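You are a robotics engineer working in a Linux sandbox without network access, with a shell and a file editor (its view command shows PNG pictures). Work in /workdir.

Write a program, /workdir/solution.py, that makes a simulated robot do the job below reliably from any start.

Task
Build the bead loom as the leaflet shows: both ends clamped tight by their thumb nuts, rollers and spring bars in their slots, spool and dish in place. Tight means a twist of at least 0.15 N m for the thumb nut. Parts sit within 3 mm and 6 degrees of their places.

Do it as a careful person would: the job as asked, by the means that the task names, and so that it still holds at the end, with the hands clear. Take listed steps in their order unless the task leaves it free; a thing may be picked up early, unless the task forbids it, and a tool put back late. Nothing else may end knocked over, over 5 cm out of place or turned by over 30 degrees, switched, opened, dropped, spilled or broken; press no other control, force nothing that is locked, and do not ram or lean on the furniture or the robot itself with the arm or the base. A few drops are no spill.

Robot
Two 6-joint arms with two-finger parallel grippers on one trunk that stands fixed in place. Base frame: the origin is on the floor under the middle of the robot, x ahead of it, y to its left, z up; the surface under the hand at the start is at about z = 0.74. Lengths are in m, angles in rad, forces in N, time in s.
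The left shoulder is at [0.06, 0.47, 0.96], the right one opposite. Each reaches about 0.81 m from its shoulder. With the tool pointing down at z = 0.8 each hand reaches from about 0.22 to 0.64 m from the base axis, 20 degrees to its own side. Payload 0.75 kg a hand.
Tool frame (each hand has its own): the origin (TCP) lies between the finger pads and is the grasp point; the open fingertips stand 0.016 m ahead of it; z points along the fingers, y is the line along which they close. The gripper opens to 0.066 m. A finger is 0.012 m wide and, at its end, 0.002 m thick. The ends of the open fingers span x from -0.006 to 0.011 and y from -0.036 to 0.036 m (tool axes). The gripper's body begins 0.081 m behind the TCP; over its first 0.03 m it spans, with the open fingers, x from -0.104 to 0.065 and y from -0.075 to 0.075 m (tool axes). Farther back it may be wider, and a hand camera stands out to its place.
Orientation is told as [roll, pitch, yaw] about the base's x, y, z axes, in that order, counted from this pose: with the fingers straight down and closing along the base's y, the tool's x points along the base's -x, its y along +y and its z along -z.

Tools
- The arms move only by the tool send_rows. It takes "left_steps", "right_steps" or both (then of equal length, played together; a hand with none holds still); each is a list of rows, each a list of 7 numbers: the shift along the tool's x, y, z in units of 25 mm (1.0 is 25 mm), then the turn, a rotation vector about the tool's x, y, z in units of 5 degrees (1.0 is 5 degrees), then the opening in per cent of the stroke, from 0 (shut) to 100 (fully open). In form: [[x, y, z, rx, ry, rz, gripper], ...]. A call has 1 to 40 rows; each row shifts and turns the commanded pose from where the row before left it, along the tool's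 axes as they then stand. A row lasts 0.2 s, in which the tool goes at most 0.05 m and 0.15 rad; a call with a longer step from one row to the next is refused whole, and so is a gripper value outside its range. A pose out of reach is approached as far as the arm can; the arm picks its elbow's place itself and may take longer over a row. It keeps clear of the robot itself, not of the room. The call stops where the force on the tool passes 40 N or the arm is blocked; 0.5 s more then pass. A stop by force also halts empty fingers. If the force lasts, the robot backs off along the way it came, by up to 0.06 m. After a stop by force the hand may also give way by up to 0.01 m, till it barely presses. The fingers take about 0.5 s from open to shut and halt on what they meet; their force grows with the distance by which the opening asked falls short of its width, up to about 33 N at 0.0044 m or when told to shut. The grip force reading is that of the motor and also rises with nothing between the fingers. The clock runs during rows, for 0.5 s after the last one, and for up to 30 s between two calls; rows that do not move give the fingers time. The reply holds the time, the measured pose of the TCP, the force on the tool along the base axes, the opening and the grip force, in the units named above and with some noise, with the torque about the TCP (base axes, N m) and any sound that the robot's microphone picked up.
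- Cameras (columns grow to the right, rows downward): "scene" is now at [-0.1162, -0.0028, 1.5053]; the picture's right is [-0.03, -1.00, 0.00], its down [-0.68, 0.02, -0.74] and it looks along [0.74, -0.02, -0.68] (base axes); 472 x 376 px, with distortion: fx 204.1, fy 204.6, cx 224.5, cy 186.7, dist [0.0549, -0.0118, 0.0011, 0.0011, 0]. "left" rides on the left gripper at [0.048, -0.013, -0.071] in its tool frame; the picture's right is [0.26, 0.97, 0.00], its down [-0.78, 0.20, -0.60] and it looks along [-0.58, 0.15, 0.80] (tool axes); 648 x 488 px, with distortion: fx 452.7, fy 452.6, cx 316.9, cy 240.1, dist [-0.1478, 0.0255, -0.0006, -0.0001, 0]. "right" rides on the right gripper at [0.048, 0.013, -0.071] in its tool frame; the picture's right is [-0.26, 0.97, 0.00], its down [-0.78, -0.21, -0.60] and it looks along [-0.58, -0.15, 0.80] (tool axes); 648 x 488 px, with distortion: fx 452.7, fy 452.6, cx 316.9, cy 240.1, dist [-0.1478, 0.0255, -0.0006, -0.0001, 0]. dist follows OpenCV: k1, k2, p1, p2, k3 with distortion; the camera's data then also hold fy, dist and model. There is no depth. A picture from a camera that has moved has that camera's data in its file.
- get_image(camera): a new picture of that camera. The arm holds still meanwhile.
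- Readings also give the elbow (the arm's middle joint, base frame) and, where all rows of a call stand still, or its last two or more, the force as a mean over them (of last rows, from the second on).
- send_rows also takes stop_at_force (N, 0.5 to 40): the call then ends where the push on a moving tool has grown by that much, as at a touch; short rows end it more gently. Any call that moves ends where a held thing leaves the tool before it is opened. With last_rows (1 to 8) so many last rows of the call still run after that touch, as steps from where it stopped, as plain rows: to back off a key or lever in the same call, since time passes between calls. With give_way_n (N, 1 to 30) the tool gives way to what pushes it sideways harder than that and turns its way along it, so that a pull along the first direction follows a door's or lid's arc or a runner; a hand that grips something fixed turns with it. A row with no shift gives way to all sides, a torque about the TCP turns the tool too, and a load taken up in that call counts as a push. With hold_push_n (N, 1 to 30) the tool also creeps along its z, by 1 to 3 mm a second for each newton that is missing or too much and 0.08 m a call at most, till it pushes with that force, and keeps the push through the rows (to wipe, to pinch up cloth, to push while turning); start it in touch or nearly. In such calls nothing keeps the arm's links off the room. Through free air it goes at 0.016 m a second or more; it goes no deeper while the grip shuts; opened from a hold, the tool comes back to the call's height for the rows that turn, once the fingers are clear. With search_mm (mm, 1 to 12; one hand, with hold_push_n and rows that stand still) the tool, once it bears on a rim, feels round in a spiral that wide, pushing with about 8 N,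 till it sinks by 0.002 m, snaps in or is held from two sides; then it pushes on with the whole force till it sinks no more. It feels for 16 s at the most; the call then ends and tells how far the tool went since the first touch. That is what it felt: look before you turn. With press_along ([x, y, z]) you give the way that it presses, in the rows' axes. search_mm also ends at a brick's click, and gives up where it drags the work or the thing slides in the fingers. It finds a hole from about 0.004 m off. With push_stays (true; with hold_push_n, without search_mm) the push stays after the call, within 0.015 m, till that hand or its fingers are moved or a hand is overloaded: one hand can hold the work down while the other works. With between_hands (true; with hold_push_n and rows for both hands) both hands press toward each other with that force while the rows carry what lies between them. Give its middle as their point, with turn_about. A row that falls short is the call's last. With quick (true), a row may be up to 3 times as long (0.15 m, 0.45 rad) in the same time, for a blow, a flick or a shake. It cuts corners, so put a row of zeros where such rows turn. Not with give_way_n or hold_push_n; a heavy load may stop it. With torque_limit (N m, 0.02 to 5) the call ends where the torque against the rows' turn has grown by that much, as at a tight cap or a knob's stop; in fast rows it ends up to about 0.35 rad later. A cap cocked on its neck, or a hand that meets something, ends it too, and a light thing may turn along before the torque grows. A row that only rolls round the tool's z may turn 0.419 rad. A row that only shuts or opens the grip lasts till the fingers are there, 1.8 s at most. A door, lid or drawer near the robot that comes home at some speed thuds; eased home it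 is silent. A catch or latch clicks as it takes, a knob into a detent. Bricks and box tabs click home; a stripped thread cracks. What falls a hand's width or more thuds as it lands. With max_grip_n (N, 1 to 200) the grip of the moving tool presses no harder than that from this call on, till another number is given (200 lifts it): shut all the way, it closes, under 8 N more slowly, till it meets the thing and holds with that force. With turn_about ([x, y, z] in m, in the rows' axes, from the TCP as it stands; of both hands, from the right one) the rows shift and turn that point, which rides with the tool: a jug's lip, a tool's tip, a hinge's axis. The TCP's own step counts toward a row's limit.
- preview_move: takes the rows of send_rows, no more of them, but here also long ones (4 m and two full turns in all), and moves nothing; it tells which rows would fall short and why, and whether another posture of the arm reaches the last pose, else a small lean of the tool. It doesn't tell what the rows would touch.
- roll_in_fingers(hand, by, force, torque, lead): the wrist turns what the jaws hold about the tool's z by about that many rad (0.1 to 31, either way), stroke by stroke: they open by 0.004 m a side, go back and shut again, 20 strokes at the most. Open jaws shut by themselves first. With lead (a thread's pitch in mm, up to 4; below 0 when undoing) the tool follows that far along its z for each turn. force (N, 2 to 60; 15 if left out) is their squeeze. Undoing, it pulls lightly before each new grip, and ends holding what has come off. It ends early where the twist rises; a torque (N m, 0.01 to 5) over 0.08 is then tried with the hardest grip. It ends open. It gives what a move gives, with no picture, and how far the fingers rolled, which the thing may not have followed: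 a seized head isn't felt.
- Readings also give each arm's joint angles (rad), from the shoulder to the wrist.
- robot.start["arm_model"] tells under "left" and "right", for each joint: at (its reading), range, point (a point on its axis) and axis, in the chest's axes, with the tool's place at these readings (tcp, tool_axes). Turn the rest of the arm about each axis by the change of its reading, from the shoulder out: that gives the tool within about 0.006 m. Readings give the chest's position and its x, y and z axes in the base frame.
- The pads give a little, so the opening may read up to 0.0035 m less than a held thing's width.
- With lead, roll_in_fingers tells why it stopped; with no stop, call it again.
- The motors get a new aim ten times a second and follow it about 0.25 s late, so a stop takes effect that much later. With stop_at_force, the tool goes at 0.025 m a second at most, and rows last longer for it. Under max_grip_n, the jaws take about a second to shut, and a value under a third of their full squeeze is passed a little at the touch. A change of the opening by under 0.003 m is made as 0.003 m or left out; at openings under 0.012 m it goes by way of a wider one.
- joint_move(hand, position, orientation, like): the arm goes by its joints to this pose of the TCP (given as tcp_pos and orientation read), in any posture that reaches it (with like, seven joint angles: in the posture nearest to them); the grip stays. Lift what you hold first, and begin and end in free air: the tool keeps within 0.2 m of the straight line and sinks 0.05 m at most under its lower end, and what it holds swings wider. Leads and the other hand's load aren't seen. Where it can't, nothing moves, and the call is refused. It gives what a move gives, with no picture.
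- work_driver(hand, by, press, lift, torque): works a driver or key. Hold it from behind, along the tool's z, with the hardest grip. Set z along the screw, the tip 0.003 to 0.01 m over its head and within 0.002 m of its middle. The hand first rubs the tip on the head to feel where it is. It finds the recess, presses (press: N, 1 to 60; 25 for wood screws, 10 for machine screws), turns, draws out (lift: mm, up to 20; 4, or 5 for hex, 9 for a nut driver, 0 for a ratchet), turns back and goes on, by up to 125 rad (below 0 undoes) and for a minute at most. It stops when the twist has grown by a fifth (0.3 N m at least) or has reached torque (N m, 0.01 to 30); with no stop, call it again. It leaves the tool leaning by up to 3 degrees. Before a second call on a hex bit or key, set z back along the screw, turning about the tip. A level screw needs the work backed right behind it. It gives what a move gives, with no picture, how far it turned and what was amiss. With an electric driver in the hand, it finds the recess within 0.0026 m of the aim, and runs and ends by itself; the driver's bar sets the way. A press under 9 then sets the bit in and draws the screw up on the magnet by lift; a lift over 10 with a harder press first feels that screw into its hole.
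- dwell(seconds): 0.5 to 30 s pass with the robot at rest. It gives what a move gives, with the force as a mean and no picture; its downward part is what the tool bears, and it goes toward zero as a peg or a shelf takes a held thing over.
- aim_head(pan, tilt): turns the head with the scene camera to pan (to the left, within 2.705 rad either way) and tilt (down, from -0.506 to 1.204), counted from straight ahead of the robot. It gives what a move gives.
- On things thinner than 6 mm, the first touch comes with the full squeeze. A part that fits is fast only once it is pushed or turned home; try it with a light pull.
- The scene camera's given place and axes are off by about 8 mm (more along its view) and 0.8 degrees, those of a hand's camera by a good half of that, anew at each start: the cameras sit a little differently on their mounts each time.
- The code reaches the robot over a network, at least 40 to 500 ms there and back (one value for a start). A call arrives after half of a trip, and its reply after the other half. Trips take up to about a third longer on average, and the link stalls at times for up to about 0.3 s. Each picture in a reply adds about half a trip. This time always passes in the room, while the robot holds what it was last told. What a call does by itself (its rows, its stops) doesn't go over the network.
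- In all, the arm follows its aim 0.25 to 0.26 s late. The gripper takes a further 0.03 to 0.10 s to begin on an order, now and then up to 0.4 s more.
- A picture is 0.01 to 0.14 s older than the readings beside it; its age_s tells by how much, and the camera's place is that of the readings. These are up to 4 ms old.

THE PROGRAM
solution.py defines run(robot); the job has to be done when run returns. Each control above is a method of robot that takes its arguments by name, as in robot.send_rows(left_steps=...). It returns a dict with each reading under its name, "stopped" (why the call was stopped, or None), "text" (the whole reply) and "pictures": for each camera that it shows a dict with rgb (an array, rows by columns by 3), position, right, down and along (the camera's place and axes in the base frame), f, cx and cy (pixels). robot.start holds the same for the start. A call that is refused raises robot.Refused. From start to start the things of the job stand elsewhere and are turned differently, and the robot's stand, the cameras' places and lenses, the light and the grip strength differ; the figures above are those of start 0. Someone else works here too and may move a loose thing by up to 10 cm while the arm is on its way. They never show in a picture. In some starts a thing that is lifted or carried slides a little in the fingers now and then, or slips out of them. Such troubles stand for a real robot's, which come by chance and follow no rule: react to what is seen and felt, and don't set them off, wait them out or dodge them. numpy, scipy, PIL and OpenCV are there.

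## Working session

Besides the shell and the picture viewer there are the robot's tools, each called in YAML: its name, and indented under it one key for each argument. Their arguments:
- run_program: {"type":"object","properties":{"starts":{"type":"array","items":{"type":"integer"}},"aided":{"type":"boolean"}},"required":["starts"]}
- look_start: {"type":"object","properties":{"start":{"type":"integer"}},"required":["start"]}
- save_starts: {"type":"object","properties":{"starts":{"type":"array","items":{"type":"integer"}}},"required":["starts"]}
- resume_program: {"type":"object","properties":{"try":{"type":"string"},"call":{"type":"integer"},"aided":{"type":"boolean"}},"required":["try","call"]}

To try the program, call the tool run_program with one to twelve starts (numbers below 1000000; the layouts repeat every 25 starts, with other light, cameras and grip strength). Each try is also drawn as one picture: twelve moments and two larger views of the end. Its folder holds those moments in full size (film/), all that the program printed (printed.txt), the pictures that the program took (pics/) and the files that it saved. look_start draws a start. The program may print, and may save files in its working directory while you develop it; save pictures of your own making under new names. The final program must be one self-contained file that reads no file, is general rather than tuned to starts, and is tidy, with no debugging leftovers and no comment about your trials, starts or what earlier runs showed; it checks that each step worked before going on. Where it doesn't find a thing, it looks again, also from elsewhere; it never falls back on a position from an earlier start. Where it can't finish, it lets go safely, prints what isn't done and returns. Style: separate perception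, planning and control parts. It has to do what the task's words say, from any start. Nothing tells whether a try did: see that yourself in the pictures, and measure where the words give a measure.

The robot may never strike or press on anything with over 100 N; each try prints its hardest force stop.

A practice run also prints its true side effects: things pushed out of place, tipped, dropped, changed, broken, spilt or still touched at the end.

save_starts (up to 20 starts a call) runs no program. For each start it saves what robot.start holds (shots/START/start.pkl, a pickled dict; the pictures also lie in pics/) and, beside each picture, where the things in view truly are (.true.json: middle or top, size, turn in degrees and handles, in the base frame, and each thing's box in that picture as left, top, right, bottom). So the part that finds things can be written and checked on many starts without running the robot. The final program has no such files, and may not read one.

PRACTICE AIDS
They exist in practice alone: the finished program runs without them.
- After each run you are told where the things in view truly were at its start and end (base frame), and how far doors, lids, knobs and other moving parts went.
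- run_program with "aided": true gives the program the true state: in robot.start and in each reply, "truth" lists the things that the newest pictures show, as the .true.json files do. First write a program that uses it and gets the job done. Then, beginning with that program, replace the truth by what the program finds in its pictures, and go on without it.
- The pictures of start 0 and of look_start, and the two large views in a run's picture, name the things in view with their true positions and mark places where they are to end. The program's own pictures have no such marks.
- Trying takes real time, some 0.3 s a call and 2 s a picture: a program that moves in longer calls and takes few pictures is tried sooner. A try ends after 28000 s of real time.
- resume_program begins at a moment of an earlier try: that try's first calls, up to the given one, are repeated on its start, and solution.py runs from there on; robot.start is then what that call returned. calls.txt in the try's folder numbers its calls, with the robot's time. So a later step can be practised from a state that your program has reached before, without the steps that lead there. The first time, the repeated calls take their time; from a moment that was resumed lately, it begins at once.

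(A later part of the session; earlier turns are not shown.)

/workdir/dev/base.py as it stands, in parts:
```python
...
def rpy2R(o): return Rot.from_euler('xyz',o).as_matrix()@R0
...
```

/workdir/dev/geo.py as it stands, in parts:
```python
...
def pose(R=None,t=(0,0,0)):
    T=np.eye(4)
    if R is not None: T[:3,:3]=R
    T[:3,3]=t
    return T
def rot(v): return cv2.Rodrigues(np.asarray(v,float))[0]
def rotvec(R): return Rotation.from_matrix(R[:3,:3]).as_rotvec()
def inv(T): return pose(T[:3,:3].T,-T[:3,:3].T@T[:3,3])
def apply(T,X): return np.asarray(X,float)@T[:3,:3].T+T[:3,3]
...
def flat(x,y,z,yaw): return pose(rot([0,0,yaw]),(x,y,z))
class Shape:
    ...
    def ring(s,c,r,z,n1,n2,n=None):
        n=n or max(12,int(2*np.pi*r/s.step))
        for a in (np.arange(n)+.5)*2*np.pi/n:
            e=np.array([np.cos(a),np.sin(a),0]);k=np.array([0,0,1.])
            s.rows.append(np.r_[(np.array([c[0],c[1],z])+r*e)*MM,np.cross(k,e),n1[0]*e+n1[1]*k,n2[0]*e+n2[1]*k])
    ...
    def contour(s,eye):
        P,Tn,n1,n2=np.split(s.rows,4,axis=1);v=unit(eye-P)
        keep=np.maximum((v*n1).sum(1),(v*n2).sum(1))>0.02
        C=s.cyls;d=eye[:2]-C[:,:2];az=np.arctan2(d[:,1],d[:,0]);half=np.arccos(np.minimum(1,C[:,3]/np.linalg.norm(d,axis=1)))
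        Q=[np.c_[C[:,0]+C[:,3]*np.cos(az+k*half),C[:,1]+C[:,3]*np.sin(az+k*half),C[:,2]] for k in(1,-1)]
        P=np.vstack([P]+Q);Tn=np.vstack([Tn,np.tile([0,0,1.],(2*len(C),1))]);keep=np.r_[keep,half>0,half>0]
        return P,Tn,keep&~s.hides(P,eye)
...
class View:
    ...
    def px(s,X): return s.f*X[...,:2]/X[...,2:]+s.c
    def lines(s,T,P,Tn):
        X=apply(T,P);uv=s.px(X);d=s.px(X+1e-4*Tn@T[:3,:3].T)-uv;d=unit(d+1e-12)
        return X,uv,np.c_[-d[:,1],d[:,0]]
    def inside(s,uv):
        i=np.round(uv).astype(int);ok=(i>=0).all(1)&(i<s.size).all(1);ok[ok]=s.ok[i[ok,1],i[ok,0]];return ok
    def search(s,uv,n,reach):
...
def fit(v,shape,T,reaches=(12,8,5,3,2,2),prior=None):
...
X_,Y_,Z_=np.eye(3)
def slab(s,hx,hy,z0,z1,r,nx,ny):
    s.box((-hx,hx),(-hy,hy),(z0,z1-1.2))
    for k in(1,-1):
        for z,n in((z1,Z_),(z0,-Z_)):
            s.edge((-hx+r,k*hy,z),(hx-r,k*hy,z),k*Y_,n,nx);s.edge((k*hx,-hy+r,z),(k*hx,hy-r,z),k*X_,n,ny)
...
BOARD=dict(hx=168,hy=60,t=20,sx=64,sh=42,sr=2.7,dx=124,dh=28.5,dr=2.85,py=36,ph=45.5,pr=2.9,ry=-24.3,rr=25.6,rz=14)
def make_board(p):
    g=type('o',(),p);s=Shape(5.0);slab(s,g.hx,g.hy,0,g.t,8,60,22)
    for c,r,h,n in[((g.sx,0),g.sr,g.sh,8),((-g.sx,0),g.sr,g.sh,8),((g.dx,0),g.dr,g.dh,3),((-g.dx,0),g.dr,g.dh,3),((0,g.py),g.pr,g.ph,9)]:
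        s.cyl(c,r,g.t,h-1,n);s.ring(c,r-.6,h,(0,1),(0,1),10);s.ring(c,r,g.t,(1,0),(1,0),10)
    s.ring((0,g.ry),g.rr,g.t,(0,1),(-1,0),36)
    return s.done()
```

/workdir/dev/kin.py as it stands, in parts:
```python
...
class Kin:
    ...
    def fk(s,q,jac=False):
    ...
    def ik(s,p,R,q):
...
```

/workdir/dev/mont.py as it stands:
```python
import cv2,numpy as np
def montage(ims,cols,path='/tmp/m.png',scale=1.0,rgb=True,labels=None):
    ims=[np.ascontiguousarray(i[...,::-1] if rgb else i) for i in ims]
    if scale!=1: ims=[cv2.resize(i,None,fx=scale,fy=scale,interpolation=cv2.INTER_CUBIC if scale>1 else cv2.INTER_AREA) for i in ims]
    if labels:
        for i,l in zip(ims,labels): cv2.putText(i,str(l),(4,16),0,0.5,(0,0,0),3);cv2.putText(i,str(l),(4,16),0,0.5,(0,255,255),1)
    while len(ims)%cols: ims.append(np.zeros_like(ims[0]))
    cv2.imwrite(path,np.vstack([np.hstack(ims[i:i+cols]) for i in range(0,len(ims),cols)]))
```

run_program:
  starts: [4,29]

```text
start 4: the program ran to its end; ended at 211 s after 227 calls; force stops 0; side effects: none; picture: runs/006_start4/film.png
truly, at the start (base frame, m): bead loom board middle [0.478, 0.11, 0.763], turned 91.0 degrees; bead loom end middle [0.346, 0.377, 0.771], turned 3.0 degrees; warp roller middle [0.63, 0.406, 0.756], turned -78.0 degrees; spring bar middle [0.638, 0.369, 0.755], turned -78.0 degrees; bead loom end middle [0.415, -0.258, 0.771], turned -20.0 degrees; warp roller middle [0.646, 0.332, 0.756], turned -78.0 degrees; spring bar middle [0.654, 0.294, 0.755], turned -78.0 degrees; bead dish middle [0.649, -0.2, 0.751], turned -82.0 degrees; warp spool middle [0.549, -0.137, 0.757], turned -74.0 degrees; thumb nut middle [0.577, 0.066, 0.747], turned -142.0 degrees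; thumb nut middle [0.513, -0.217, 0.747], turned 148.0 degrees; roller rest middle [0.642, 0.35, 0.752], turned -78.0 degrees
truly, at the end (base frame, m): bead loom board middle [0.478, 0.11, 0.763], turned 91.0 degrees; bead loom end middle [0.346, 0.377, 0.771], turned 3.0 degrees; warp roller middle [0.63, 0.406, 0.756], turned -78.0 degrees; bead loom end middle [0.415, -0.258, 0.771], turned -20.0 degrees; bead dish middle [0.649, -0.2, 0.751], turned -82.0 degrees; warp spool middle [0.549, -0.137, 0.757], turned -74.0 degrees; thumb nut middle [0.577, 0.066, 0.747], turned -142.0 degrees; thumb nut middle [0.513, -0.217, 0.747], turned 148.0 degrees; roller rest middle [0.642, 0.35, 0.752], turned -78.0 degrees; bead loom leaflet middle [0.815, 0.145, 0.873], turned -91.0 degrees; loom peg middle [0.469, -0.688, 0.776], turned -90.0 degrees; loom peg middle [0.513, -0.688, 0.776], turned -90.0 degrees
go right [ 0.3  -0.4   1.05] [-0.014  0.01   0.004] -> t=2.8 p=[0.2981, -0.399, 1.0519] o=[0.001, 0.009, 0.004] f=[6.6, 2.0, 1.1] m=[0.0, -0.21, -0.04] w=0.0659 gf=0.1 q=[0.286, -0.36, 0.0, 1.965, 0.003, 1.545, 0.281] stop=None []
{'stopped': None, 'text': 'every row is in reach', 'every row is in reach': '', 'pictures': {}}
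{'stopped': None, 'text': 'left hand would fall short: row 1 (row 1: the arm is stretched; short by 0.316 m and 0.0 rad; no clear posture reaches the last pose from here)', 'left hand would fall short': 'row 1 (row 1: the arm is stretched; short by 0.316 m and 0.0 rad; no clear posture reaches the last pose from here)', 'pictures': {}}
t: 4.1
left_tcp_pos: [0.369, 0.1518, 0.8778]
left_orientation: [0.007, 0.005, -0.005]
left_ft_force: [0.0, -0.8, 3.3]
left_moment: [0.13, 0.19, 0.01]
left_gripper_width: 0.0659
left_gripper_force: 0.1
left_joint angles: [0.801, 0.419, 0.0, 1.609, 0.0, 1.124, 0.796]
left_elbow: [0.183, 0.3428, 1.2101]
right_tcp_pos: [0.2977, -0.3992, 1.0516]
right_orientation: [0.001, 0.009, 0.005]
right_ft_force: [6.2, 1.6, 2.5]
right_moment: [-0.01, -0.2, 0.0]
right_gripper_width: 0.0659
right_gripper_force: 0.1
right_joint angles: [0.286, -0.361, 0.0, 1.967, 0.003, 1.545, 0.281]
right_elbow: [0.0121, -0.4839, 1.262]
chest position: [-0.0002, -0.0, 0.9599]
chest axes: [[1.0, 0.0, 0.0], [0.0, 1.0, 0.0], [0.0, 0.0, 1.0]]
head pan, tilt: [0.216, 0.838]
t: 132.2
left_tcp_pos: [0.3667, 0.1524, 0.8726]
left_orientation: [0.014, 0.014, -0.007]
left_ft_force: [-0.6, 1.5, -0.6]
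left_mean force: [-0.7, 0.58, -0.39]
left_moment: [-0.06, -0.08, -0.05]
left_gripper_width: 0.0659
left_gripper_force: 0.0
left_joint angles: [0.803, 0.426, 0.0, 1.616, 0.0, 1.121, 0.796]
left_elbow: [0.1838, 0.3422, 1.208]
right_tcp_pos: [0.2953, -0.4001, 1.0519]
right_orientation: [0.003, 0.01, 0.003]
right_ft_force: [0.2, 0.3, -0.3]
right_mean force: [0.17, 0.1, 0.09]
right_moment: [0.0, 0.0, 0.0]
right_gripper_width: 0.0659
right_gripper_force: 0.0
right_joint angles: [0.284, -0.368, 0.0, 1.972, 0.007, 1.548, 0.279]
right_elbow: [0.0089, -0.485, 1.2611]
chest position: [-0.0002, -0.0, 0.9599]
chest axes: [[1.0, 0.0, 0.0], [0.0, 1.0, 0.0], [0.0, 0.0, 1.0]]
head pan, tilt: [0.216, 0.838]

start 29: the program ran to its end; ended at 226 s after 227 calls; force stops 0; side effects: none; picture: runs/006_start29/film.png
truly, at the start (base frame, m): bead loom board middle [0.478, 0.11, 0.763], turned 91.0 degrees; bead loom end middle [0.346, 0.377, 0.771], turned 3.0 degrees; warp roller middle [0.63, 0.406, 0.756], turned -78.0 degrees; spring bar middle [0.638, 0.369, 0.755], turned -78.0 degrees; bead loom end middle [0.415, -0.258, 0.771], turned -20.0 degrees; warp roller middle [0.646, 0.332, 0.756], turned -78.0 degrees; spring bar middle [0.654, 0.294, 0.755], turned -78.0 degrees; bead dish middle [0.649, -0.2, 0.751], turned -82.0 degrees; warp spool middle [0.549, -0.137, 0.757], turned -74.0 degrees; thumb nut middle [0.577, 0.066, 0.747], turned -142.0 degrees; thumb nut middle [0.513, -0.217, 0.747], turned 148.0 degrees
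truly, at the end (base frame, m): bead loom board middle [0.478, 0.11, 0.763], turned 91.0 degrees; bead loom end middle [0.346, 0.377, 0.771], turned 3.0 degrees; warp roller middle [0.63, 0.406, 0.756], turned -78.0 degrees; bead loom end middle [0.415, -0.258, 0.771], turned -20.0 degrees; bead dish middle [0.649, -0.2, 0.751], turned -82.0 degrees; warp spool middle [0.549, -0.137, 0.757], turned -74.0 degrees; thumb nut middle [0.577, 0.066, 0.747], turned -142.0 degrees; thumb nut middle [0.513, -0.217, 0.747], turned 148.0 degrees; roller rest middle [0.642, 0.35, 0.752], turned -78.0 degrees; bead loom leaflet middle [0.815, 0.145, 0.873], turned -91.0 degrees; loom peg middle [0.469, -0.688, 0.776], turned -90.0 degrees; loom peg middle [0.513, -0.688, 0.776], turned -90.0 degrees
go right [ 0.3  -0.4   1.05] [-0.012  0.011  0.003] -> t=2.4 p=[0.3037, -0.3996, 1.0494] o=[0.0, 0.011, 0.003] f=[5.9, 1.5, 2.7] m=[0.12, -0.15, -0.01] w=0.0659 gf=0.2 q=[0.279, -0.339, 0.0, 1.957, 0.002, 1.538, 0.274] stop=None []
{'stopped': None, 'text': 'every row is in reach', 'every row is in reach': '', 'pictures': {}}
{'stopped': None, 'text': 'left hand would fall short: row 1 (row 1: the arm is stretched; short by 0.174 m and 0.0 rad; no clear posture reaches the last pose from here)', 'left hand would fall short': 'row 1 (row 1: the arm is stretched; short by 0.174 m and 0.0 rad; no clear posture reaches the last pose from here)', 'pictures': {}}
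t: 5.3
left_tcp_pos: [0.3664, 0.1543, 0.8745]
left_orientation: [0.014, 0.016, -0.001]
left_ft_force: [-5.8, 5.3, 1.6]
left_moment: [0.15, 0.24, 0.0]
left_gripper_width: 0.0659
left_gripper_force: 0.1
left_joint angles: [0.799, 0.421, 0.0, 1.62, 0.002, 1.124, 0.796]
left_elbow: [0.183, 0.343, 1.2101]
right_tcp_pos: [0.3031, -0.4001, 1.0492]
right_orientation: [-0.002, 0.012, 0.003]
right_ft_force: [4.7, 2.4, 1.9]
right_moment: [0.1, -0.17, -0.02]
right_gripper_width: 0.0659
right_gripper_force: 0.0
right_joint angles: [0.279, -0.34, 0.0, 1.957, 0.002, 1.538, 0.274]
right_elbow: [0.0181, -0.482, 1.2631]
chest position: [0.0, 0.0002, 0.96]
chest axes: [[1.0, 0.0, 0.0], [0.0, 1.0, 0.0], [0.0, 0.0, 1.0]]
head pan, tilt: [0.14, 0.953]
t: 143.0
left_tcp_pos: [0.3671, 0.153, 0.8727]
left_orientation: [0.016, 0.014, -0.001]
left_ft_force: [2.0, -1.5, 0.4]
left_mean force: [2.37, -2.3, 0.54]
left_moment: [0.13, 0.22, 0.02]
left_gripper_width: 0.0659
left_gripper_force: 0.0
left_joint angles: [0.801, 0.426, 0.0, 1.616, 0.0, 1.121, 0.799]
left_elbow: [0.1839, 0.3421, 1.2089]
right_tcp_pos: [0.301, -0.4015, 1.0494]
right_orientation: [-0.002, 0.01, 0.002]
right_ft_force: [-0.1, -0.3, -0.5]
right_mean force: [0.21, 0.01, 0.05]
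right_moment: [-0.01, -0.01, -0.03]
right_gripper_width: 0.0659
right_gripper_force: 0.1
right_joint angles: [0.276, -0.349, 0.0, 1.963, 0.0, 1.539, 0.272]
right_elbow: [0.0151, -0.4831, 1.2618]
chest position: [0.0, 0.0002, 0.96]
chest axes: [[1.0, 0.0, 0.0], [0.0, 1.0, 0.0], [0.0, 0.0, 1.0]]
head pan, tilt: [0.14, 0.953]
```

```bash
cd /workdir/runs; ls; cat 006*/printed.txt | cut -c1-900 | grep -v '^right_\|^chest'
```

```text
002_start1
004_start2
005_start3
006_start29
006_start4
go right [ 0.3  -0.4   1.05] [-0.012  0.011  0.003] -> t=2.4 p=[0.3037, -0.3996, 1.0494] o=[0.0, 0.011, 0.003] f=[5.9, 1.5, 2.7] m=[0.12, -0.15, -0.01] w=0.0659 gf=0.2 q=[0.279, -0.339, 0.0, 1.957, 0.002, 1.538, 0.274] stop=None []
{'stopped': None, 'text': 'every row is in reach', 'every row is in reach': '', 'pictures': {}}
{'stopped': None, 'text': 'left hand would fall short: row 1 (row 1: the arm is stretched; short by 0.174 m and 0.0 rad; no clear posture reaches the last pose from here)', 'left hand would fall short': 'row 1 (row 1: the arm is stretched; short by 0.174 m and 0.0 rad; no clear posture reaches the last pose from here)', 'pictures': {}}
t: 5.3
left_tcp_pos: [0.3664, 0.1543, 0.8745]
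left_orientation: [0.014, 0.016, -0.001]
left_ft_force: [-5.8, 5.3, 1.6]
left_moment: [0.15, 0.24, 0.0]
left_gripper_width: 0.0659
left_gripper_force: 0.1
left_joint angles: [0.799, 0.421, 0.0, 1.62, 0.002, 1.124, 0.796]
left_elbow: [0.183, 0.343, 1.2101]
head pan, tilt: [0.14, 0.953]
t: 143.0
left_tcp_pos: [0.3671, 0.153, 0.8727]
left_orientation: [0.016, 0.014, -0.001]
left_ft_force: [2.0, -1.5, 0.4]
left_mean force: [2.37, -2.3, 0.54]
left_moment: [0.13, 0.22, 0.02]
left_gripper_width: 0.0659
left_gripper_force: 0.0
left_joint angles: [0.801, 0.426, 0.0, 1.616, 0.0, 1.121, 0.799]
left_elbow: [0.1839, 0.3421, 1.2089]
head pan, tilt: [0.14, 0.953]
go right [ 0.3  -0.4   1.05] [-0.014  0.01   0.004] -> t=2.8 p=[0.2981, -0.399, 1.0519] o=[0.001, 0.009, 0.004] f=[6.6, 2.0, 1.1] m=[0.0, -0.21, -0.04] w=0.0659 gf=0.1 q=[0.286, -0.36, 0.0, 1.965, 0.003, 1.545, 0.281] stop=None []
{'stopped': None, 'text': 'every row is in reach', 'every row is in reach': '', 'pictures': {}}
{'stopped': None, 'text': 'left hand would fall short: row 1 (row 1: the arm is stretched; short by 0.316 m and 0.0 rad; no clear posture reaches the last pose from here)', 'left hand would fall short': 'row 1 (row 1: the arm is stretched; short by 0.316 m and 0.0 rad; no clear posture reaches the last pose from here)', 'pictures': {}}
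t: 4.1
left_tcp_pos: [0.369, 0.1518, 0.8778]
left_orientation: [0.007, 0.005, -0.005]
left_ft_force: [0.0, -0.8, 3.3]
left_moment: [0.13, 0.19, 0.01]
left_gripper_width: 0.0659
left_gripper_force: 0.1
left_joint angles: [0.801, 0.419, 0.0, 1.609, 0.0, 1.124, 0.796]
left_elbow: [0.183, 0.3428, 1.2101]
head pan, tilt: [0.216, 0.838]
t: 132.2
left_tcp_pos: [0.3667, 0.1524, 0.8726]
left_orientation: [0.014, 0.014, -0.007]
left_ft_force: [-0.6, 1.5, -0.6]
left_mean force: [-0.7, 0.58, -0.39]
left_moment: [-0.06, -0.08, -0.05]
left_gripper_width: 0.0659
left_gripper_force: 0.0
left_joint angles: [0.803, 0.426, 0.0, 1.616, 0.0, 1.121, 0.796]
left_elbow: [0.1838, 0.3422, 1.208]
head pan, tilt: [0.216, 0.838]
```

```bash
cd /workdir; python3 -c "import matplotlib; print(matplotlib.__version__)"; cat > dev/plot.py <<'EOF'
import numpy as np,cv2
COL=[(200,0,0),(0,0,220),(0,150,0),(200,0,200),(0,160,200),(90,90,90)]
def panel(series,title='',W=420,H=300,line=True):
    im=np.full((H,W,3),255,np.uint8)
    xs=np.concatenate([np.asarray(s[0],float) for s in series]);ys=np.concatenate([np.asarray(s[1],float) for s in series])
    x0,x1,y0,y1=xs.min(),xs.max()+1e-9,ys.min(),ys.max()+1e-9
    f=lambda x,y:(int(45+(x-x0)/(x1-x0)*(W-55)),int(H-20-(y-y0)/(y1-y0)*(H-45)))
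    for k in range(5):
        y=y0+(y1-y0)*k/4;x=x0+(x1-x0)*k/4
        cv2.line(im,f(x0,y),f(x1,y),(225,225,225));cv2.line(im,f(x,y0),f(x,y1),(225,225,225))
        cv2.putText(im,f'{y:.3g}',(0,f(x0,y)[1]+4),0,.38,(0,0,0));cv2.putText(im,f'{x:.3g}',(f(x,y0)[0]-18,H-5),0,.38,(0,0,0))
    for s,c in zip(series,COL):
        P=[f(x,y) for x,y in zip(*s)]
        for p in P: cv2.circle(im,p,2,c,-1)
        if line: cv2.polylines(im,[np.array(P)],False,c,1,cv2.LINE_AA)
    cv2.putText(im,title,(50,14),0,.45,(0,0,0));return im
EOF
python3 - <<'EOF'
import sys;sys.path.insert(0,'dev')
from mont import *;import pickle,time
from geo import *;from kin import *;from base import rpy2R;from plot import *
np.set_printoptions(precision=2,suppress=True,linewidth=170)
sh=make_board(BOARD);W=flat(.478,.11,.74,np.radians(91))
def multi(v,sh,T0,n=40):
    rng=np.random.default_rng(0);best=(T0,-1)
    for k in range(n):
        T=pose(rot(rng.normal(0,.04,3)),rng.normal(0,.002,3))@T0 if k else T0
        r=fit(v,sh,T,(24,16,12,8,5,3,2))
        if r[1]>best[1]: best=r
        if best[1]>.72: break
    return best
P=[[] for j in range(6)]
for run in('006_start4','006_start29'):
    m,log=pickle.load(open(f'runs/{run}/log.pkl','rb'));k=Kin(m['left']);E=np.eye(4);out=[]
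    for l in log:
        r=l['read'];l['qr']=k.ik(np.array(r['left_tcp_pos']),rpy2R(r['left_orientation']),l['q'])[0]
        if 'pic' in l:
            v=View(l['pic']);T,q=multi(v,sh,E@inv(v.read)@W);l['T']=T;l['score']=q;l['cam']=v.read
            if q>.6: E=T@inv(inv(v.read)@W)
            del l['pic']
    print([round(float(l['score']),2) for l in log if 'T' in l])
    pickle.dump((m,log),open(f'/tmp/{run}.pkl','wb'))
    for j in range(6):
        L=[l for l in log if l['tag']==f'j{j}'];q0=log[0]['q'][j]
        P[j].append(([1e3*(l['q'][j]-q0) for l in L],[1e3*(l['qr'][j]-q0) for l in L]))
        if run=='006_start4' and j==0: t=[l['read']['t'] for l in log[:60]];R=[(t,[l['read']['right_ft_force'][0] for l in log[:60]])];R2=[(t,[l['read']['right_tcp_pos'][0]*1e3 for l in log[:60]])]
montage([panel(P[j],f'joint {j} cmd vs read mrad') for j in range(6)]+[panel(R,'idle force'),panel(R2,'idle x')],4,rgb=False)
EOF
```

```text
[0.7, 0.73, 0.71, 0.71, 0.73, 0.71, 0.73, 0.71, 0.7, 0.73, 0.71, 0.72, 0.72, 0.72, 0.72, 0.73, 0.71, 0.74, 0.72, 0.76, 0.72, 0.71, 0.73, 0.72, 0.73, 0.75, 0.82, 0.89, 0.81, 0.7, 0.71, 0.73, 0.75, 0.74, 0.84, 0.86, 0.64, 0.69, 0.73, 0.85, 0.67, 0.85, 0.66, 0.76, 0.73, 0.87, 0.69, 0.79, 0.79, 0.82, 0.81]
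[0.75, 0.74, 0.75, 0.72, 0.74, 0.74, 0.74, 0.74, 0.76, 0.76, 0.73, 0.74, 0.75, 0.75, 0.76, 0.75, 0.75, 0.72, 0.75, 0.69, 0.76, 0.74, 0.74, 0.75, 0.75, 0.72, 0.78, 0.84, 0.79, 0.72, 0.68, 0.68, 0.71, 0.74, 0.86, 0.82, 0.72, 0.64, 0.69, 0.76, 0.67, 0.83, 0.62, 0.76, 0.71, 0.8, 0.73, 0.76, 0.79, 0.79, 0.8]Traceback (most recent call last):
  File "<string>", line 1, in <module>
    import matplotlib; print(matplotlib.__version__)
    ^^^^^^^^^^^^^^^^^
ModuleNotFoundError: No module named 'matplotlib'
```

View /tmp/m.png

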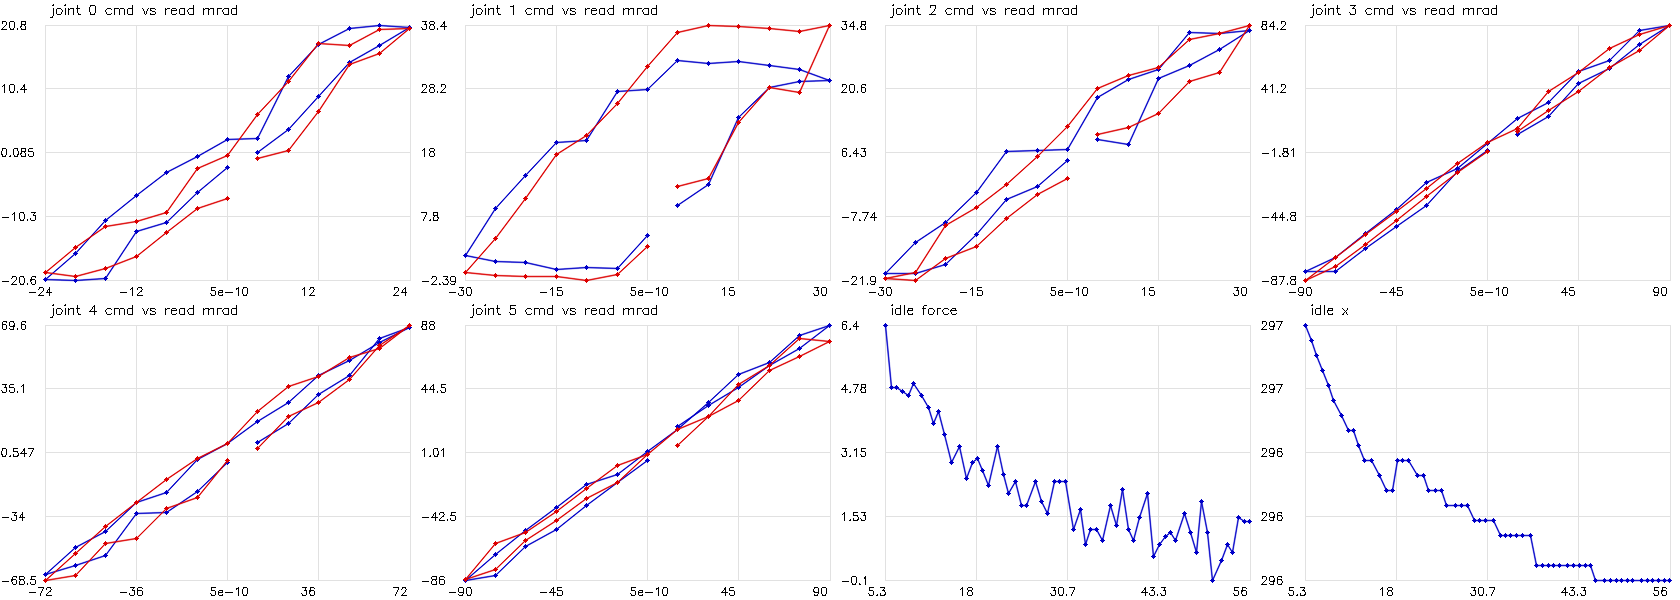

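```bash
cd /workdir; cat > dev/an1.py <<'EOF'
import sys;sys.path.insert(0,'dev')
from mont import *;import pickle,time
from geo import *;from kin import *;from base import rpy2R;from plot import *
from scipy.optimize import least_squares
np.set_printoptions(precision=2,suppress=True,linewidth=170)
W=flat(.478,.11,.74,np.radians(91));ims=[]
for run in('006_start4','006_start29'):
    m,log=pickle.load(open(f'/tmp/{run}.pkl','rb'));k=Kin(m['left']);L=[l for l in log if 'T' in l]
    F=lambda q:pose(*k.fk(q)[::-1])
    M0=inv(F(L[0]['qr']))@L[0]['cam']
    def D(c): return pose(rot(c[3:]),c[:3])
    def res(x,LL):
        o=[]
        for l in LL:
            E=inv(F(l['qr']+x[:6])@M0@D(x[6:12]))@W@D(x[12:18]);
            c=inv(l['T'])@np.array([0,0,.2,1])
            o.append(np.r_[((E-l['T'])@c)[:3]*1e3,np.degrees(rotvec(E@inv(l['T'])))])
        return np.r_[np.ravel(o),x[6:9]/.004,x[9:12]/.007,x[12:15]/.0005,x[15:17]/.001,x[17]/.005,x[:6]/.05]
    LL=L[24:]
    r=least_squares(res,np.zeros(18),args=(LL,),loss='soft_l1');x=r.x
    print(run,'off deg',np.degrees(x[:6]),'mount',x[6:9]*1e3,np.degrees(x[9:12]),'board',x[12:15]*1e3,np.degrees(x[15:]))
    print(' rms',np.sqrt((r.fun[:6*len(LL)].reshape(-1,6)**2).mean(0)))
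    M=M0@D(x[6:12]);Wb=W@D(x[12:])
    for l in L:
        Tt=Wb@inv(l['T'])@inv(M);l['qt']=k.ik(Tt[:3,3],Tt[:3,:3],l['qr'])[0]
    if run=='006_start4':
      for l in L: print(l['tag'],l['qr'],'e',1e3*(l['qt']-l['qr']),'lag',1e3*(l['q']-l['qr']))
    for j in range(6):
        ims.append(panel([([1e3*(l['q']-l['qr'])[j] for l in S],[1e3*(l['qt']-l['qr'])[j] for l in S]) for S in(L[:25],L[25:])],f'j{j} true-read vs cmd-read',line=False,W=330,H=260))
montage(ims,6,rgb=False)
EOF
python3 dev/an1.py
```

```text
006_start4 off deg [ 0.39 -0.4   0.58 -0.01 -2.09 -0.74] mount [ 3.62  4.15 -4.43] [0.1  0.17 0.11] board [-0.61 -2.46 -0.06] [ 0.   -0.01 -0.12]
 rms [0.5  0.51 1.2  0.44 0.17 0.13]
0 [ 0.8   0.42  1.61 -0.    1.12  0.8 ] e [-12.47  -4.8  -38.1   38.71  42.37 -44.72] lag [-0.02 -3.78 -3.42  1.47 -1.3   4.35]
j0 [0.82 0.42 1.61 0.   1.12 0.8 ] e [  4.56  -9.14  14.18   3.99 -41.91 -18.36] lag [ 3.72 -7.42 -7.49  0.52  1.46 -2.46]
j0 [0.8  0.42 1.61 0.   1.12 0.8 ] e [  1.74 -12.16  15.99   8.44 -40.26 -27.63] lag [-2.25 -8.01 -8.   -0.99  2.58  2.24]
j0 [0.78 0.42 1.62 0.   1.11 0.8 ] e [  1.94 -11.81  16.71   6.77 -41.86 -26.34] lag [ -3.57  -9.18 -10.52   0.57   6.26   1.23]
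j0 [ 0.8   0.43  1.61 -0.    1.12  0.8 ] e [  1.79 -12.94  19.33   8.56 -44.78 -27.11] lag [  2.43 -10.59  -6.76   3.56  -1.8   -3.06]
j1 [0.8  0.45 1.62 0.   1.12 0.8 ] e [  2.65  -9.33  14.6    6.5  -40.67 -24.02] lag [ 1.88  0.45 -9.41 -0.71  5.03 -2.5 ]
j1 [ 0.8   0.44  1.61 -0.    1.12  0.8 ] e [  4.21 -10.25  15.26   4.42 -41.5  -19.75] lag [  2.01 -28.08  -4.78   0.96  -2.51  -0.11]
j1 [0.8  0.42 1.61 0.   1.13 0.8 ] e [  0.61 -15.27  20.28   9.   -43.04 -29.95] lag [  1.43 -31.52  -3.09  -0.18  -5.29  -0.47]
j1 [0.8  0.42 1.61 0.   1.12 0.8 ] e [  1.62 -12.3   18.43   7.39 -44.23 -26.86] lag [ 0.97 -4.69 -6.39 -0.22  1.19 -3.91]
j2 [0.8  0.42 1.64 0.   1.12 0.8 ] e [  5.73  -6.59  11.2    2.31 -39.43 -15.04] lag [ 0.54 -7.67 -3.51 -0.74  1.59 -0.73]
j2 [0.8  0.42 1.61 0.   1.13 0.8 ] e [  3.82 -10.07  15.42   4.69 -42.24 -21.79] lag [-0.27 -9.13 -7.   -0.5  -6.49 -3.93]
j2 [0.8  0.43 1.59 0.   1.12 0.8 ] e [-11.85  -5.19 -35.63  37.45  37.1  -45.26] lag [ -0.82 -11.02  -9.57   0.16  -2.34  -4.87]
j2 [0.8  0.42 1.61 0.   1.12 0.8 ] e [  1.95 -11.35  16.12   7.83 -40.99 -26.15] lag [-0.61 -8.9  -4.66 -0.29 -0.58 -2.43]
j3 [0.8  0.43 1.61 0.08 1.13 0.8 ] e [  4.83  -9.77  14.96   4.69 -41.79 -18.49] lag [ -0.16 -10.95  -5.71   6.44  -5.64   0.45]
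j3 [0.8  0.43 1.61 0.   1.12 0.8 ] e [  3.57 -11.39  18.01   4.89 -45.12 -21.72] lag [ -0.46 -10.91  -5.85  -4.26  -2.27   1.51]
j3 [ 0.8   0.43  1.62 -0.08  1.12  0.8 ] e [  3.64 -11.24  16.73   4.64 -43.1  -21.77] lag [ -0.08 -10.23  -9.36  -7.84   0.03   0.13]
j3 [0.8  0.43 1.62 0.   1.12 0.8 ] e [  4.22 -10.41  15.     4.1  -41.02 -21.25] lag [ -2.04 -10.35  -9.48   0.28  -3.52  -4.03]
j4 [0.8  0.43 1.62 0.   1.19 0.8 ] e [  5.44  -8.23  12.69   2.86 -39.67 -15.26] lag [ -2.46 -10.16  -9.11  -0.36   3.61  -3.43]
j4 [0.8  0.43 1.61 0.   1.13 0.8 ] e [  4.22 -12.36  20.18   3.81 -47.41 -20.98] lag [ -2.34 -11.87  -6.57  -2.1   -5.56  -3.27]
j4 [0.8  0.43 1.61 0.   1.06 0.8 ] e [-11.    -6.12 -35.33  38.67  39.4  -44.79] lag [ -2.57 -10.69  -8.    -2.21  -6.6   -2.94]
j4 [0.8  0.43 1.61 0.   1.12 0.8 ] e [  3.3  -11.55  17.25   6.46 -42.98 -22.24] lag [ -2.22 -11.61  -6.85   0.55   5.02  -0.41]
j5 [ 0.8   0.43  1.62 -0.    1.12  0.89] e [  4.27  -8.4   12.08   4.81 -38.86 -18.49] lag [ -2.95 -10.69 -11.44   2.55   3.46   1.99]
j5 [0.8  0.43 1.62 0.   1.12 0.8 ] e [  2.68 -11.7   17.12   6.08 -43.41 -24.23] lag [ -1.92 -10.75 -11.36   0.41   3.01  -2.01]
j5 [ 0.8   0.43  1.62 -0.    1.12  0.71] e [  4.99  -8.62  15.06   2.44 -44.24 -16.68] lag [ -2.4  -10.87 -10.42   1.61   1.49  -4.02]
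j5 [ 0.8   0.43  1.62 -0.    1.12  0.8 ] e [  4.46  -8.53  15.21   3.29 -43.6  -19.63] lag [ -2.14  -9.93 -11.21   1.36   2.74   4.35]
rand [ 0.41  0.21  1.92  0.18  0.91 -1.1 ] e [  8.48  -8.48   4.82  -6.89 -27.68  -2.87] lag [ -7.75 -23.7   -2.71   5.06   0.15  -7.49]
rand [ 0.48  0.64  1.1  -0.02  1.32 -2.  ] e [  5.64  -2.22   4.41   2.13 -32.46 -15.39] lag [ 0.49 -8.73 -8.26 -2.58 -1.9  -6.11]
rand [ 0.42  0.43  1.59  0.07  1.22 -1.07] e [  7.89 -11.98  19.58  -3.62 -46.12 -12.37] lag [ -6.82 -27.91  -2.21  -0.64  -6.18   2.71]
rand [ 0.5   0.54  1.53  0.13  1.08 -1.16] e [  7.59  -9.84  16.01  -2.29 -44.07 -11.16] lag [  2.05   1.52 -23.34   2.73  -0.34  -1.39]
rand [0.7  0.46 1.68 0.12 0.93 0.35] e [  6.4   -6.74  10.98   0.6  -40.25 -16.06] lag [  0.25 -26.42  -9.33  -0.63  -0.08   1.42]
rand [0.87 0.52 1.33 0.   1.23 1.46] e [  6.27 -12.85  20.76   1.55 -44.77 -13.48] lag [ -0.85  -2.87 -15.37  -2.45   5.9   -0.77]
rand [ 0.9   0.67  1.18 -0.07  1.3   1.44] e [  5.4  -12.45  19.95   2.65 -44.3  -14.58] lag [  0.44   2.21 -22.08  -3.07   7.39  -2.57]
rand [ 0.91  0.46  1.47 -0.11  1.26  0.14] e [  7.04  -6.77   9.46   0.47 -38.52 -11.53] lag [  1.63 -24.21 -13.32  -3.61   1.58  -1.08]
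rand [ 0.9   0.47  1.55 -0.03  1.01  0.54] e [  5.63  -7.38  10.73   2.2  -40.19 -15.67] lag [-3.52 -4.   -4.44 -1.25 -1.15  6.66]
rand [ 0.64  0.53  1.31  0.06  1.37 -0.77] e [  7.81 -10.29  15.29  -1.5  -42.19 -12.28] lag [  0.74  -4.59 -18.49  -2.69   8.     1.43]
rand [ 0.5   0.47  1.64  0.    1.03 -1.1 ] e [ 10.25 -10.69  18.06  -6.41 -46.67  -6.68] lag [ -2.64 -24.66 -10.76  -4.39   0.65  -2.72]
rand [0.81 0.64 1.31 0.01 1.19 0.96] e [  6.57  -5.53   2.01   4.18 -24.53 -10.4 ] lag [  1.25  -2.5  -17.74   1.68   7.16   4.94]
rand [ 0.84  0.73  1.1  -0.04  1.43  1.32] e [  4.5  -15.6   25.26   4.7  -46.7  -17.43] lag [  1.86  -5.99 -11.37  -4.8    2.27   4.8 ]
rand [ 0.87  0.72  1.19 -0.03  1.25  0.93] e [ -6.59  -1.04 -28.4   34.15  16.93 -38.76] lag [  3.38 -11.74  -2.76   0.5   -7.3   -0.95]
rand [ 0.74  0.65  1.25  0.08  1.36 -0.15] e [  6.91  -8.48  13.9    0.59 -41.32 -12.19] lag [ -2.85 -34.35 -11.94  -0.     3.61  -2.55]
rand [ 0.35  0.14  2.19  0.56  0.7  -1.  ] e [  4.73 -10.34  10.7   -3.53 -34.57 -12.88] lag [ -0.64 -19.11  -1.35   6.47  -3.95  -4.83]
rand [ 0.61  0.73  1.13  0.05  1.46 -0.8 ] e [  6.96  -9.29  15.78   0.15 -41.6  -13.11] lag [  0.02 -10.99  -0.4   -3.72  -2.26  -4.47]
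rand [ 0.95  0.83  0.87 -0.07  1.5   1.36] e [  5.51 -16.27  26.63   4.07 -46.85 -14.  ] lag [  2.6   -8.04 -11.62  -1.45   5.05   2.92]
rand [ 0.6   0.18  2.01  0.06  0.84 -0.14] e [  8.49  -5.19  12.51  -2.59 -45.78 -10.79] lag [-10.13 -23.24  -9.34   7.08   6.08 -14.79]
rand [ 0.95  0.59  1.34 -0.17  1.27  0.33] e [  6.72  -6.99   8.88   0.92 -37.77 -13.31] lag [  1.06   2.03 -24.2   -2.92   9.87   0.47]
rand [ 0.46  0.54  1.42 -0.07  1.22 -1.54] e [  6.6  -10.06  16.75  -0.62 -42.24 -13.35] lag [ -2.96  -1.48 -19.26   4.25   7.31 -13.5 ]
rand [ 0.25  0.63  1.31  0.13  1.32 -1.91] e [  6.15  -9.95  17.18  -2.14 -41.9  -15.49] lag [ -0.24   3.13 -28.3    6.03  17.18  -8.75]
rand [0.78 0.45 1.37 0.02 1.47 0.15] e [  7.31  -8.96  13.3    0.2  -39.28 -12.94] lag [ -0.19 -11.12 -21.65   1.63  12.18  -1.8 ]
rand [ 0.52  0.36  1.76  0.02  1.06 -0.63] e [  9.03  -6.75   8.4   -3.74 -34.39  -7.02] lag [ -3.2  -16.62 -18.72   1.37   8.27 -11.09]
rand [ 0.57  0.77  1.09  0.02  1.53 -0.93] e [  6.93 -10.1   17.51  -0.44 -42.73 -12.33] lag [  0.62   8.93 -41.49   0.69  19.42  -5.87]
rand [ 0.4   0.52  1.49  0.02  1.   -2.15] e [  7.66  -9.61  14.12  -3.05 -39.29 -10.86] lag [ -1.63 -26.68 -13.42   4.77   2.37  -3.82]
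006_start29 off deg [ 0.42 -0.42  0.61  0.01 -2.04  0.11] mount [ 2.77 -1.94 -3.46] [-0.09 -0.01 -0.03] board [-0.57 -1.85 -0.05] [ 0.   -0.02 -0.14]
 rms [0.5  0.57 1.04 0.42 0.24 0.18]
```

View /tmp/m.png

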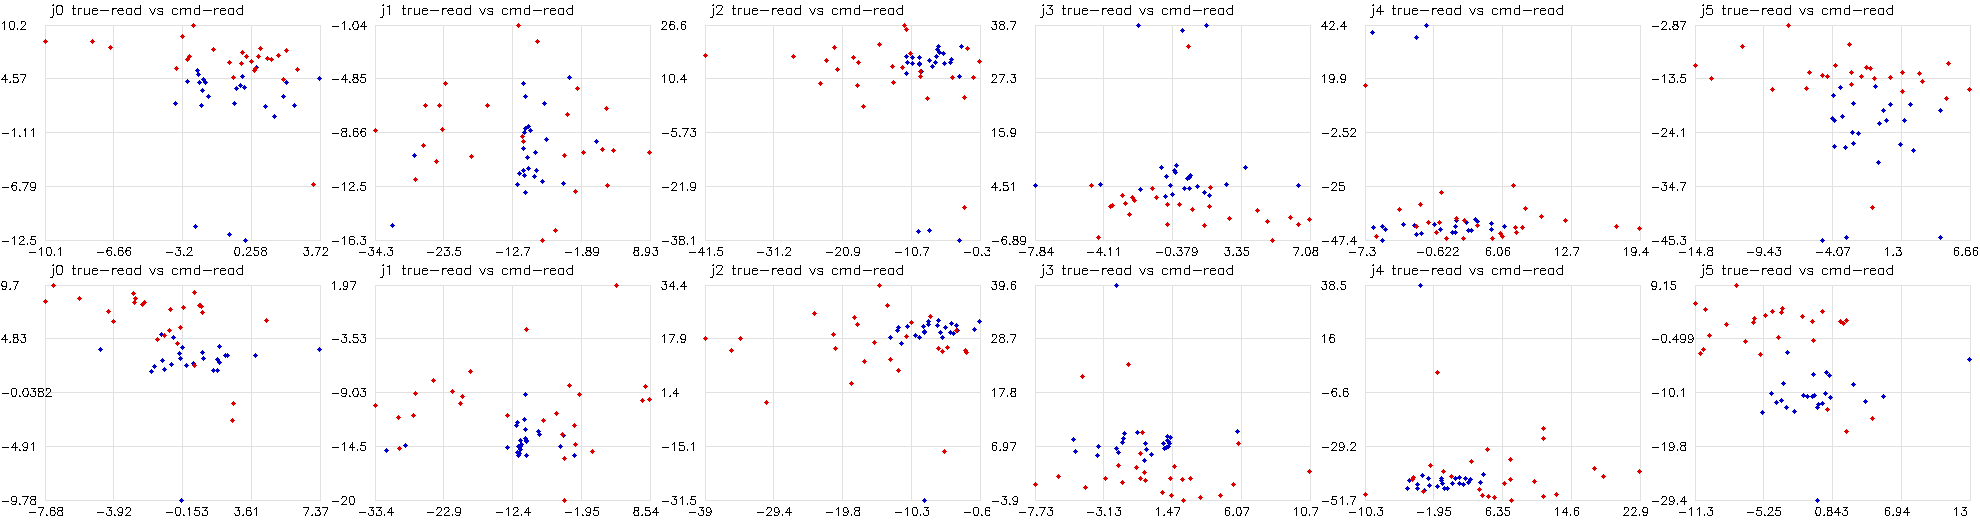

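```bash
cd /workdir; python3 - <<'EOF'
s=open('dev/geo.py').read()
s=s.replace("def slab(s,hx,hy,z0,z1,r,nx,ny):","def slab(s,hx,hy,z0,z1,r,nx,ny,bottom=True):").replace("for z,n in((z1,Z_),(z0,-Z_)):","for z,n in((z1,Z_),(z0,-Z_))[:1+bottom]:").replace("slab(s,g.hx,g.hy,0,g.t,8,60,22)","slab(s,g.hx,g.hy,0,g.t,8,60,22,False)")
s=s.replace("s.ring((0,g.ry),g.rr,g.t,(0,1),(-1,0),36)","s.ring((0,g.ry),g.rr,g.t-1,(-1,0),(-1,0),36)")
open('dev/geo.py','w').write(s)
EOF
cat > dev/an2.py <<'EOF'
import sys;sys.path.insert(0,'dev')
from mont import *;import pickle,time
from geo import *;from kin import *;from base import rpy2R;from plot import *
from scipy.optimize import least_squares
np.set_printoptions(precision=2,suppress=True,linewidth=170)
W=flat(.478,.11,.74,np.radians(91));ims=[]
def D(c): return pose(rot(c[3:]),c[:3])
for run,x in(('006_start4',np.r_[np.radians([0.39,-0.4,0.58,-0.01,-2.09,-0.74]),3.62e-3,4.15e-3,-4.43e-3,np.radians([0.1,0.17,0.11]),-.0006,-.0025,0,0,0,0]),('006_start29',np.r_[np.radians([0.42,-0.42,0.61,0.01,-2.04,0.11]),2.77e-3,-1.94e-3,-3.46e-3,0,0,0,-.0006,-.0018,0,0,0,0])):
    m,log=pickle.load(open(f'runs/{run}/log.pkl','rb'));k=Kin(m['left']);L=[l for l in log if 'pic' in l];L=L[:25:4]+L[25:]
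    F=lambda q:pose(*k.fk(q)[::-1])
    V=[View(l['pic']) for l in L]
    for l in L: r=l['read'];l['qr']=k.ik(np.array(r['left_tcp_pos']),rpy2R(r['left_orientation']),l['q'])[0]
    Ms=[inv(F(l['qr']))@v.read for l,v in zip(L,V)];M0=pose(Rotation.from_matrix([M[:3,:3] for M in Ms]).mean().as_matrix(),np.mean([M[:3,3] for M in Ms],0))
    print('mount scatter',np.std([M[:3,3] for M in Ms],0)*1e3,np.std([rotvec(inv(M0)@M) for M in Ms],0)*1e3)
    for l,v in zip(L,V): T=v.read@inv(M0);l['qr']=k.ik(T[:3,3],T[:3,:3],l['qr'])[0]
    par=dict(BOARD);free=['sx','sh','sr','dx','dh','dr','py','ph','pr','ry','rr','hy']
    TT=lambda x,l:inv(F(l['qr']+x[:6])@M0@D(x[6:12]))@W@D(np.r_[x[12:14],0,0,0,x[17]])
    for reach in(5,3,2):
        sh=make_board(par);dsh=[make_board({**par,kk:par[kk]+.01}) for kk in free];data=[]
        for l,v in zip(L,V):
            T=TT(x,l);eye=inv(T)[:3,3];P,Tn,keep=sh.contour(eye);X,uv,n=v.lines(T,P,Tn);keep&=v.inside(uv)
            dP=np.array([(d.contour(eye)[0]-P)[keep]/.01 for d in dsh]);P,uv,n=P[keep],uv[keep],n[keep]
            off,st=v.search(uv,n,reach);data.append((P,dP,uv+off[:,None]*n,n,np.sqrt(np.clip((st-2)/6,0,1))))
        def res(y):
            o=[w*((tg-v.px(apply(TT(y,l),P+np.tensordot(y[18:],dP,1))))*n).sum(1) for l,v,(P,dP,tg,n,w) in zip(L,V,data)]
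            return np.r_[np.concatenate(o),y[:18]*10,y[18:]*.3]
        r=least_squares(res,np.r_[x,np.zeros(len(free))],loss='cauchy',f_scale=.5,max_nfev=12,x_scale='jac');x=r.x[:18]
        for kk,d in zip(free,r.x[18:]): par[kk]+=d
        print(reach,np.median(np.abs(r.fun)))
    print({a:round(float(b),2) for a,b in par.items()})
    print(run,'off deg',np.degrees(x[:6]),'mount',x[6:9]*1e3,np.degrees(x[9:12]),'board',x[12:14]*1e3,np.degrees(x[17]))
    sh=make_board(par);E=[]
    for l,v in zip(L,V):
        T0=TT(x,l);T,q=fit(v,sh,T0,(3,2,2));c=inv(T)@np.array([0,0,.2,1]);e=np.r_[((T0-T)@c)[:3]*1e3,np.degrees(rotvec(T0@inv(T)))];E.append(e)
        if run=='006_start4': print(l['tag'],l['qr'],e,round(q,2))
    print('rms',np.sqrt(np.mean(np.square(E),0)))
EOF
python3 dev/an2.py
```

```text
mount scatter [0.22 0.27 0.16] [0.72 0.85 0.72]
5 0.31603506636277146
3 0.2981005140123659
2 0.295156845452198
{'hx': 168.0, 'hy': 60.05, 't': 20.0, 'sx': 64.2, 'sh': 42.16, 'sr': 2.7, 'dx': 124.24, 'dh': 28.96, 'dr': 2.63, 'py': 36.06, 'ph': 46.32, 'pr': 2.78, 'ry': -26.1, 'rr': 25.24, 'rz': 14.0}
006_start4 off deg [ 0.05 -0.22  0.   -0.1  -2.07 -0.5 ] mount [ 4.16  4.78 -2.13] [ 0.32 -0.06  0.57] board [-0.53 -8.24] -0.10654470789413027
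0 [0.8  0.42 1.61 0.   1.12 0.79] [-0.12 -0.11  0.03  0.09  0.03  0.01] 0.88
j0 [ 0.8   0.43  1.61 -0.    1.12  0.8 ] [ 0.03  0.09 -0.31  0.13 -0.04  0.01] 0.89
j1 [0.8  0.42 1.61 0.   1.12 0.8 ] [-0.04  0.05  0.03  0.08 -0.01  0.02] 0.88
j2 [0.8  0.43 1.61 0.   1.12 0.8 ] [-0.01  0.04 -0.25  0.17 -0.03  0.03] 0.88
j3 [ 0.8   0.43  1.61 -0.    1.13  0.8 ] [-0.01 -0.01  0.19 -0.    0.02 -0.01] 0.9
j4 [0.8  0.43 1.61 0.   1.12 0.8 ] [ 0.02  0.11  0.3   0.06 -0.05  0.  ] 0.89
j5 [0.8  0.43 1.61 0.   1.12 0.79] [-0.02 -0.1   0.54 -0.03 -0.   -0.01] 0.87
rand [ 0.41  0.21  1.92  0.18  0.91 -1.1 ] [ 0.19  0.05  0.03  0.02  0.04 -0.09] 0.94
rand [ 0.48  0.64  1.1  -0.02  1.32 -2.  ] [ 0.96 -0.43  0.19 -0.35 -0.49 -0.26] 0.94
rand [ 0.42  0.43  1.59  0.07  1.22 -1.07] [ 0.11 -0.07 -0.07 -0.03 -0.01  0.01] 0.96
rand [ 0.5   0.54  1.53  0.13  1.08 -1.16] [ 0.04 -0.22 -0.34  0.01 -0.15 -0.12] 0.92
rand [0.7  0.46 1.68 0.12 0.93 0.35] [-0.24  0.11  0.33  0.03 -0.01  0.01] 0.9
rand [0.87 0.52 1.32 0.   1.23 1.46] [ 0.2   0.51 -0.69  0.13  0.03  0.08] 0.82
rand [ 0.9   0.67  1.18 -0.07  1.3   1.44] [ 0.03  0.2  -0.67  0.17  0.07  0.11] 0.83
rand [ 0.91  0.46  1.47 -0.11  1.26  0.14] [-0.02  0.26 -0.05  0.08 -0.04 -0.06] 0.92
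rand [ 0.9   0.47  1.56 -0.03  1.01  0.54] [-0.14  0.06  0.28  0.1  -0.   -0.04] 0.92
rand [ 0.64  0.53  1.31  0.06  1.37 -0.77] [ 0.07 -0.18 -0.24 -0.06 -0.07 -0.03] 0.96
rand [ 0.5   0.47  1.64  0.    1.03 -1.1 ] [ 0.04 -0.12  0.08  0.01 -0.04 -0.02] 0.95
rand [0.81 0.64 1.31 0.01 1.19 0.96] [ 0.02 -0.13 -0.14  0.2  -0.04  0.06] 0.86
rand [ 0.84  0.73  1.09 -0.04  1.43  1.32] [ 0.18  0.41 -0.58  0.23 -0.01  0.14] 0.85
rand [ 0.87  0.72  1.19 -0.03  1.25  0.93] [-0.19  0.16 -0.68  0.3  -0.04  0.06] 0.89
rand [ 0.74  0.65  1.25  0.08  1.36 -0.14] [ 0.08  0.2  -0.4   0.09 -0.06 -0.06] 0.9
rand [ 0.34  0.14  2.19  0.56  0.7  -1.  ] [ 0.19 -0.19  0.58 -0.03 -0.11 -0.  ] 0.91
rand [ 0.61  0.73  1.13  0.05  1.46 -0.8 ] [-0.25  0.2  -0.16  0.05 -0.18 -0.11] 0.98
rand [ 0.95  0.83  0.87 -0.07  1.5   1.36] [-0.09  0.06 -0.42  0.01  0.07  0.03] 0.8
rand [ 0.6   0.18  2.01  0.07  0.84 -0.14] [ 0.18 -0.05  0.96 -0.1  -0.04  0.01] 0.92
rand [ 0.95  0.59  1.34 -0.17  1.27  0.33] [-0.09  0.29  0.22  0.09 -0.04 -0.05] 0.9
rand [ 0.46  0.54  1.42 -0.07  1.22 -1.54] [ 0.07 -0.39 -0.1   0.   -0.26 -0.17] 0.94
rand [ 0.25  0.64  1.31  0.13  1.32 -1.91] [ 0.53 -0.16 -0.18 -0.06 -0.39 -0.17] 0.88
rand [0.78 0.46 1.37 0.02 1.47 0.15] [ 0.09  0.03 -0.15 -0.05 -0.05  0.  ] 0.94
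rand [ 0.52  0.36  1.75  0.02  1.06 -0.63] [-0.28  0.13 -0.32  0.18 -0.06 -0.17] 0.94
rand [ 0.57  0.77  1.09  0.02  1.53 -0.93] [ 0.06  0.09 -0.29  0.07 -0.21 -0.14] 0.93
rand [ 0.4   0.52  1.49  0.02  1.   -2.15] [ 0.37  0.04 -0.7  -0.1  -0.38 -0.11] 0.93
rms [0.24 0.2  0.39 0.13 0.15 0.09]
mount scatter [0.22 0.26 0.13] [0.66 0.67 0.54]
5 0.32896457891057185
3 0.29463051794280515
2 0.2854974868101015
{'hx': 168.0, 'hy': 60.03, 't': 20.0, 'sx': 64.2, 'sh': 42.3, 'sr': 2.59, 'dx': 124.13, 'dh': 28.94, 'dr': 2.62, 'py': 36.06, 'ph': 46.37, 'pr': 2.76, 'ry': -26.08, 'rr': 25.23, 'rz': 14.0}
006_start29 off deg [ 0.03 -0.31  0.06 -0.04 -2.08 -0.12] mount [ 3.42 -2.05 -1.07] [ 0.01 -0.01  0.13] board [ 0.12 -7.76] -0.1268897096983826
rms [0.24 0.19 0.4  0.13 0.16 0.1 ]
```

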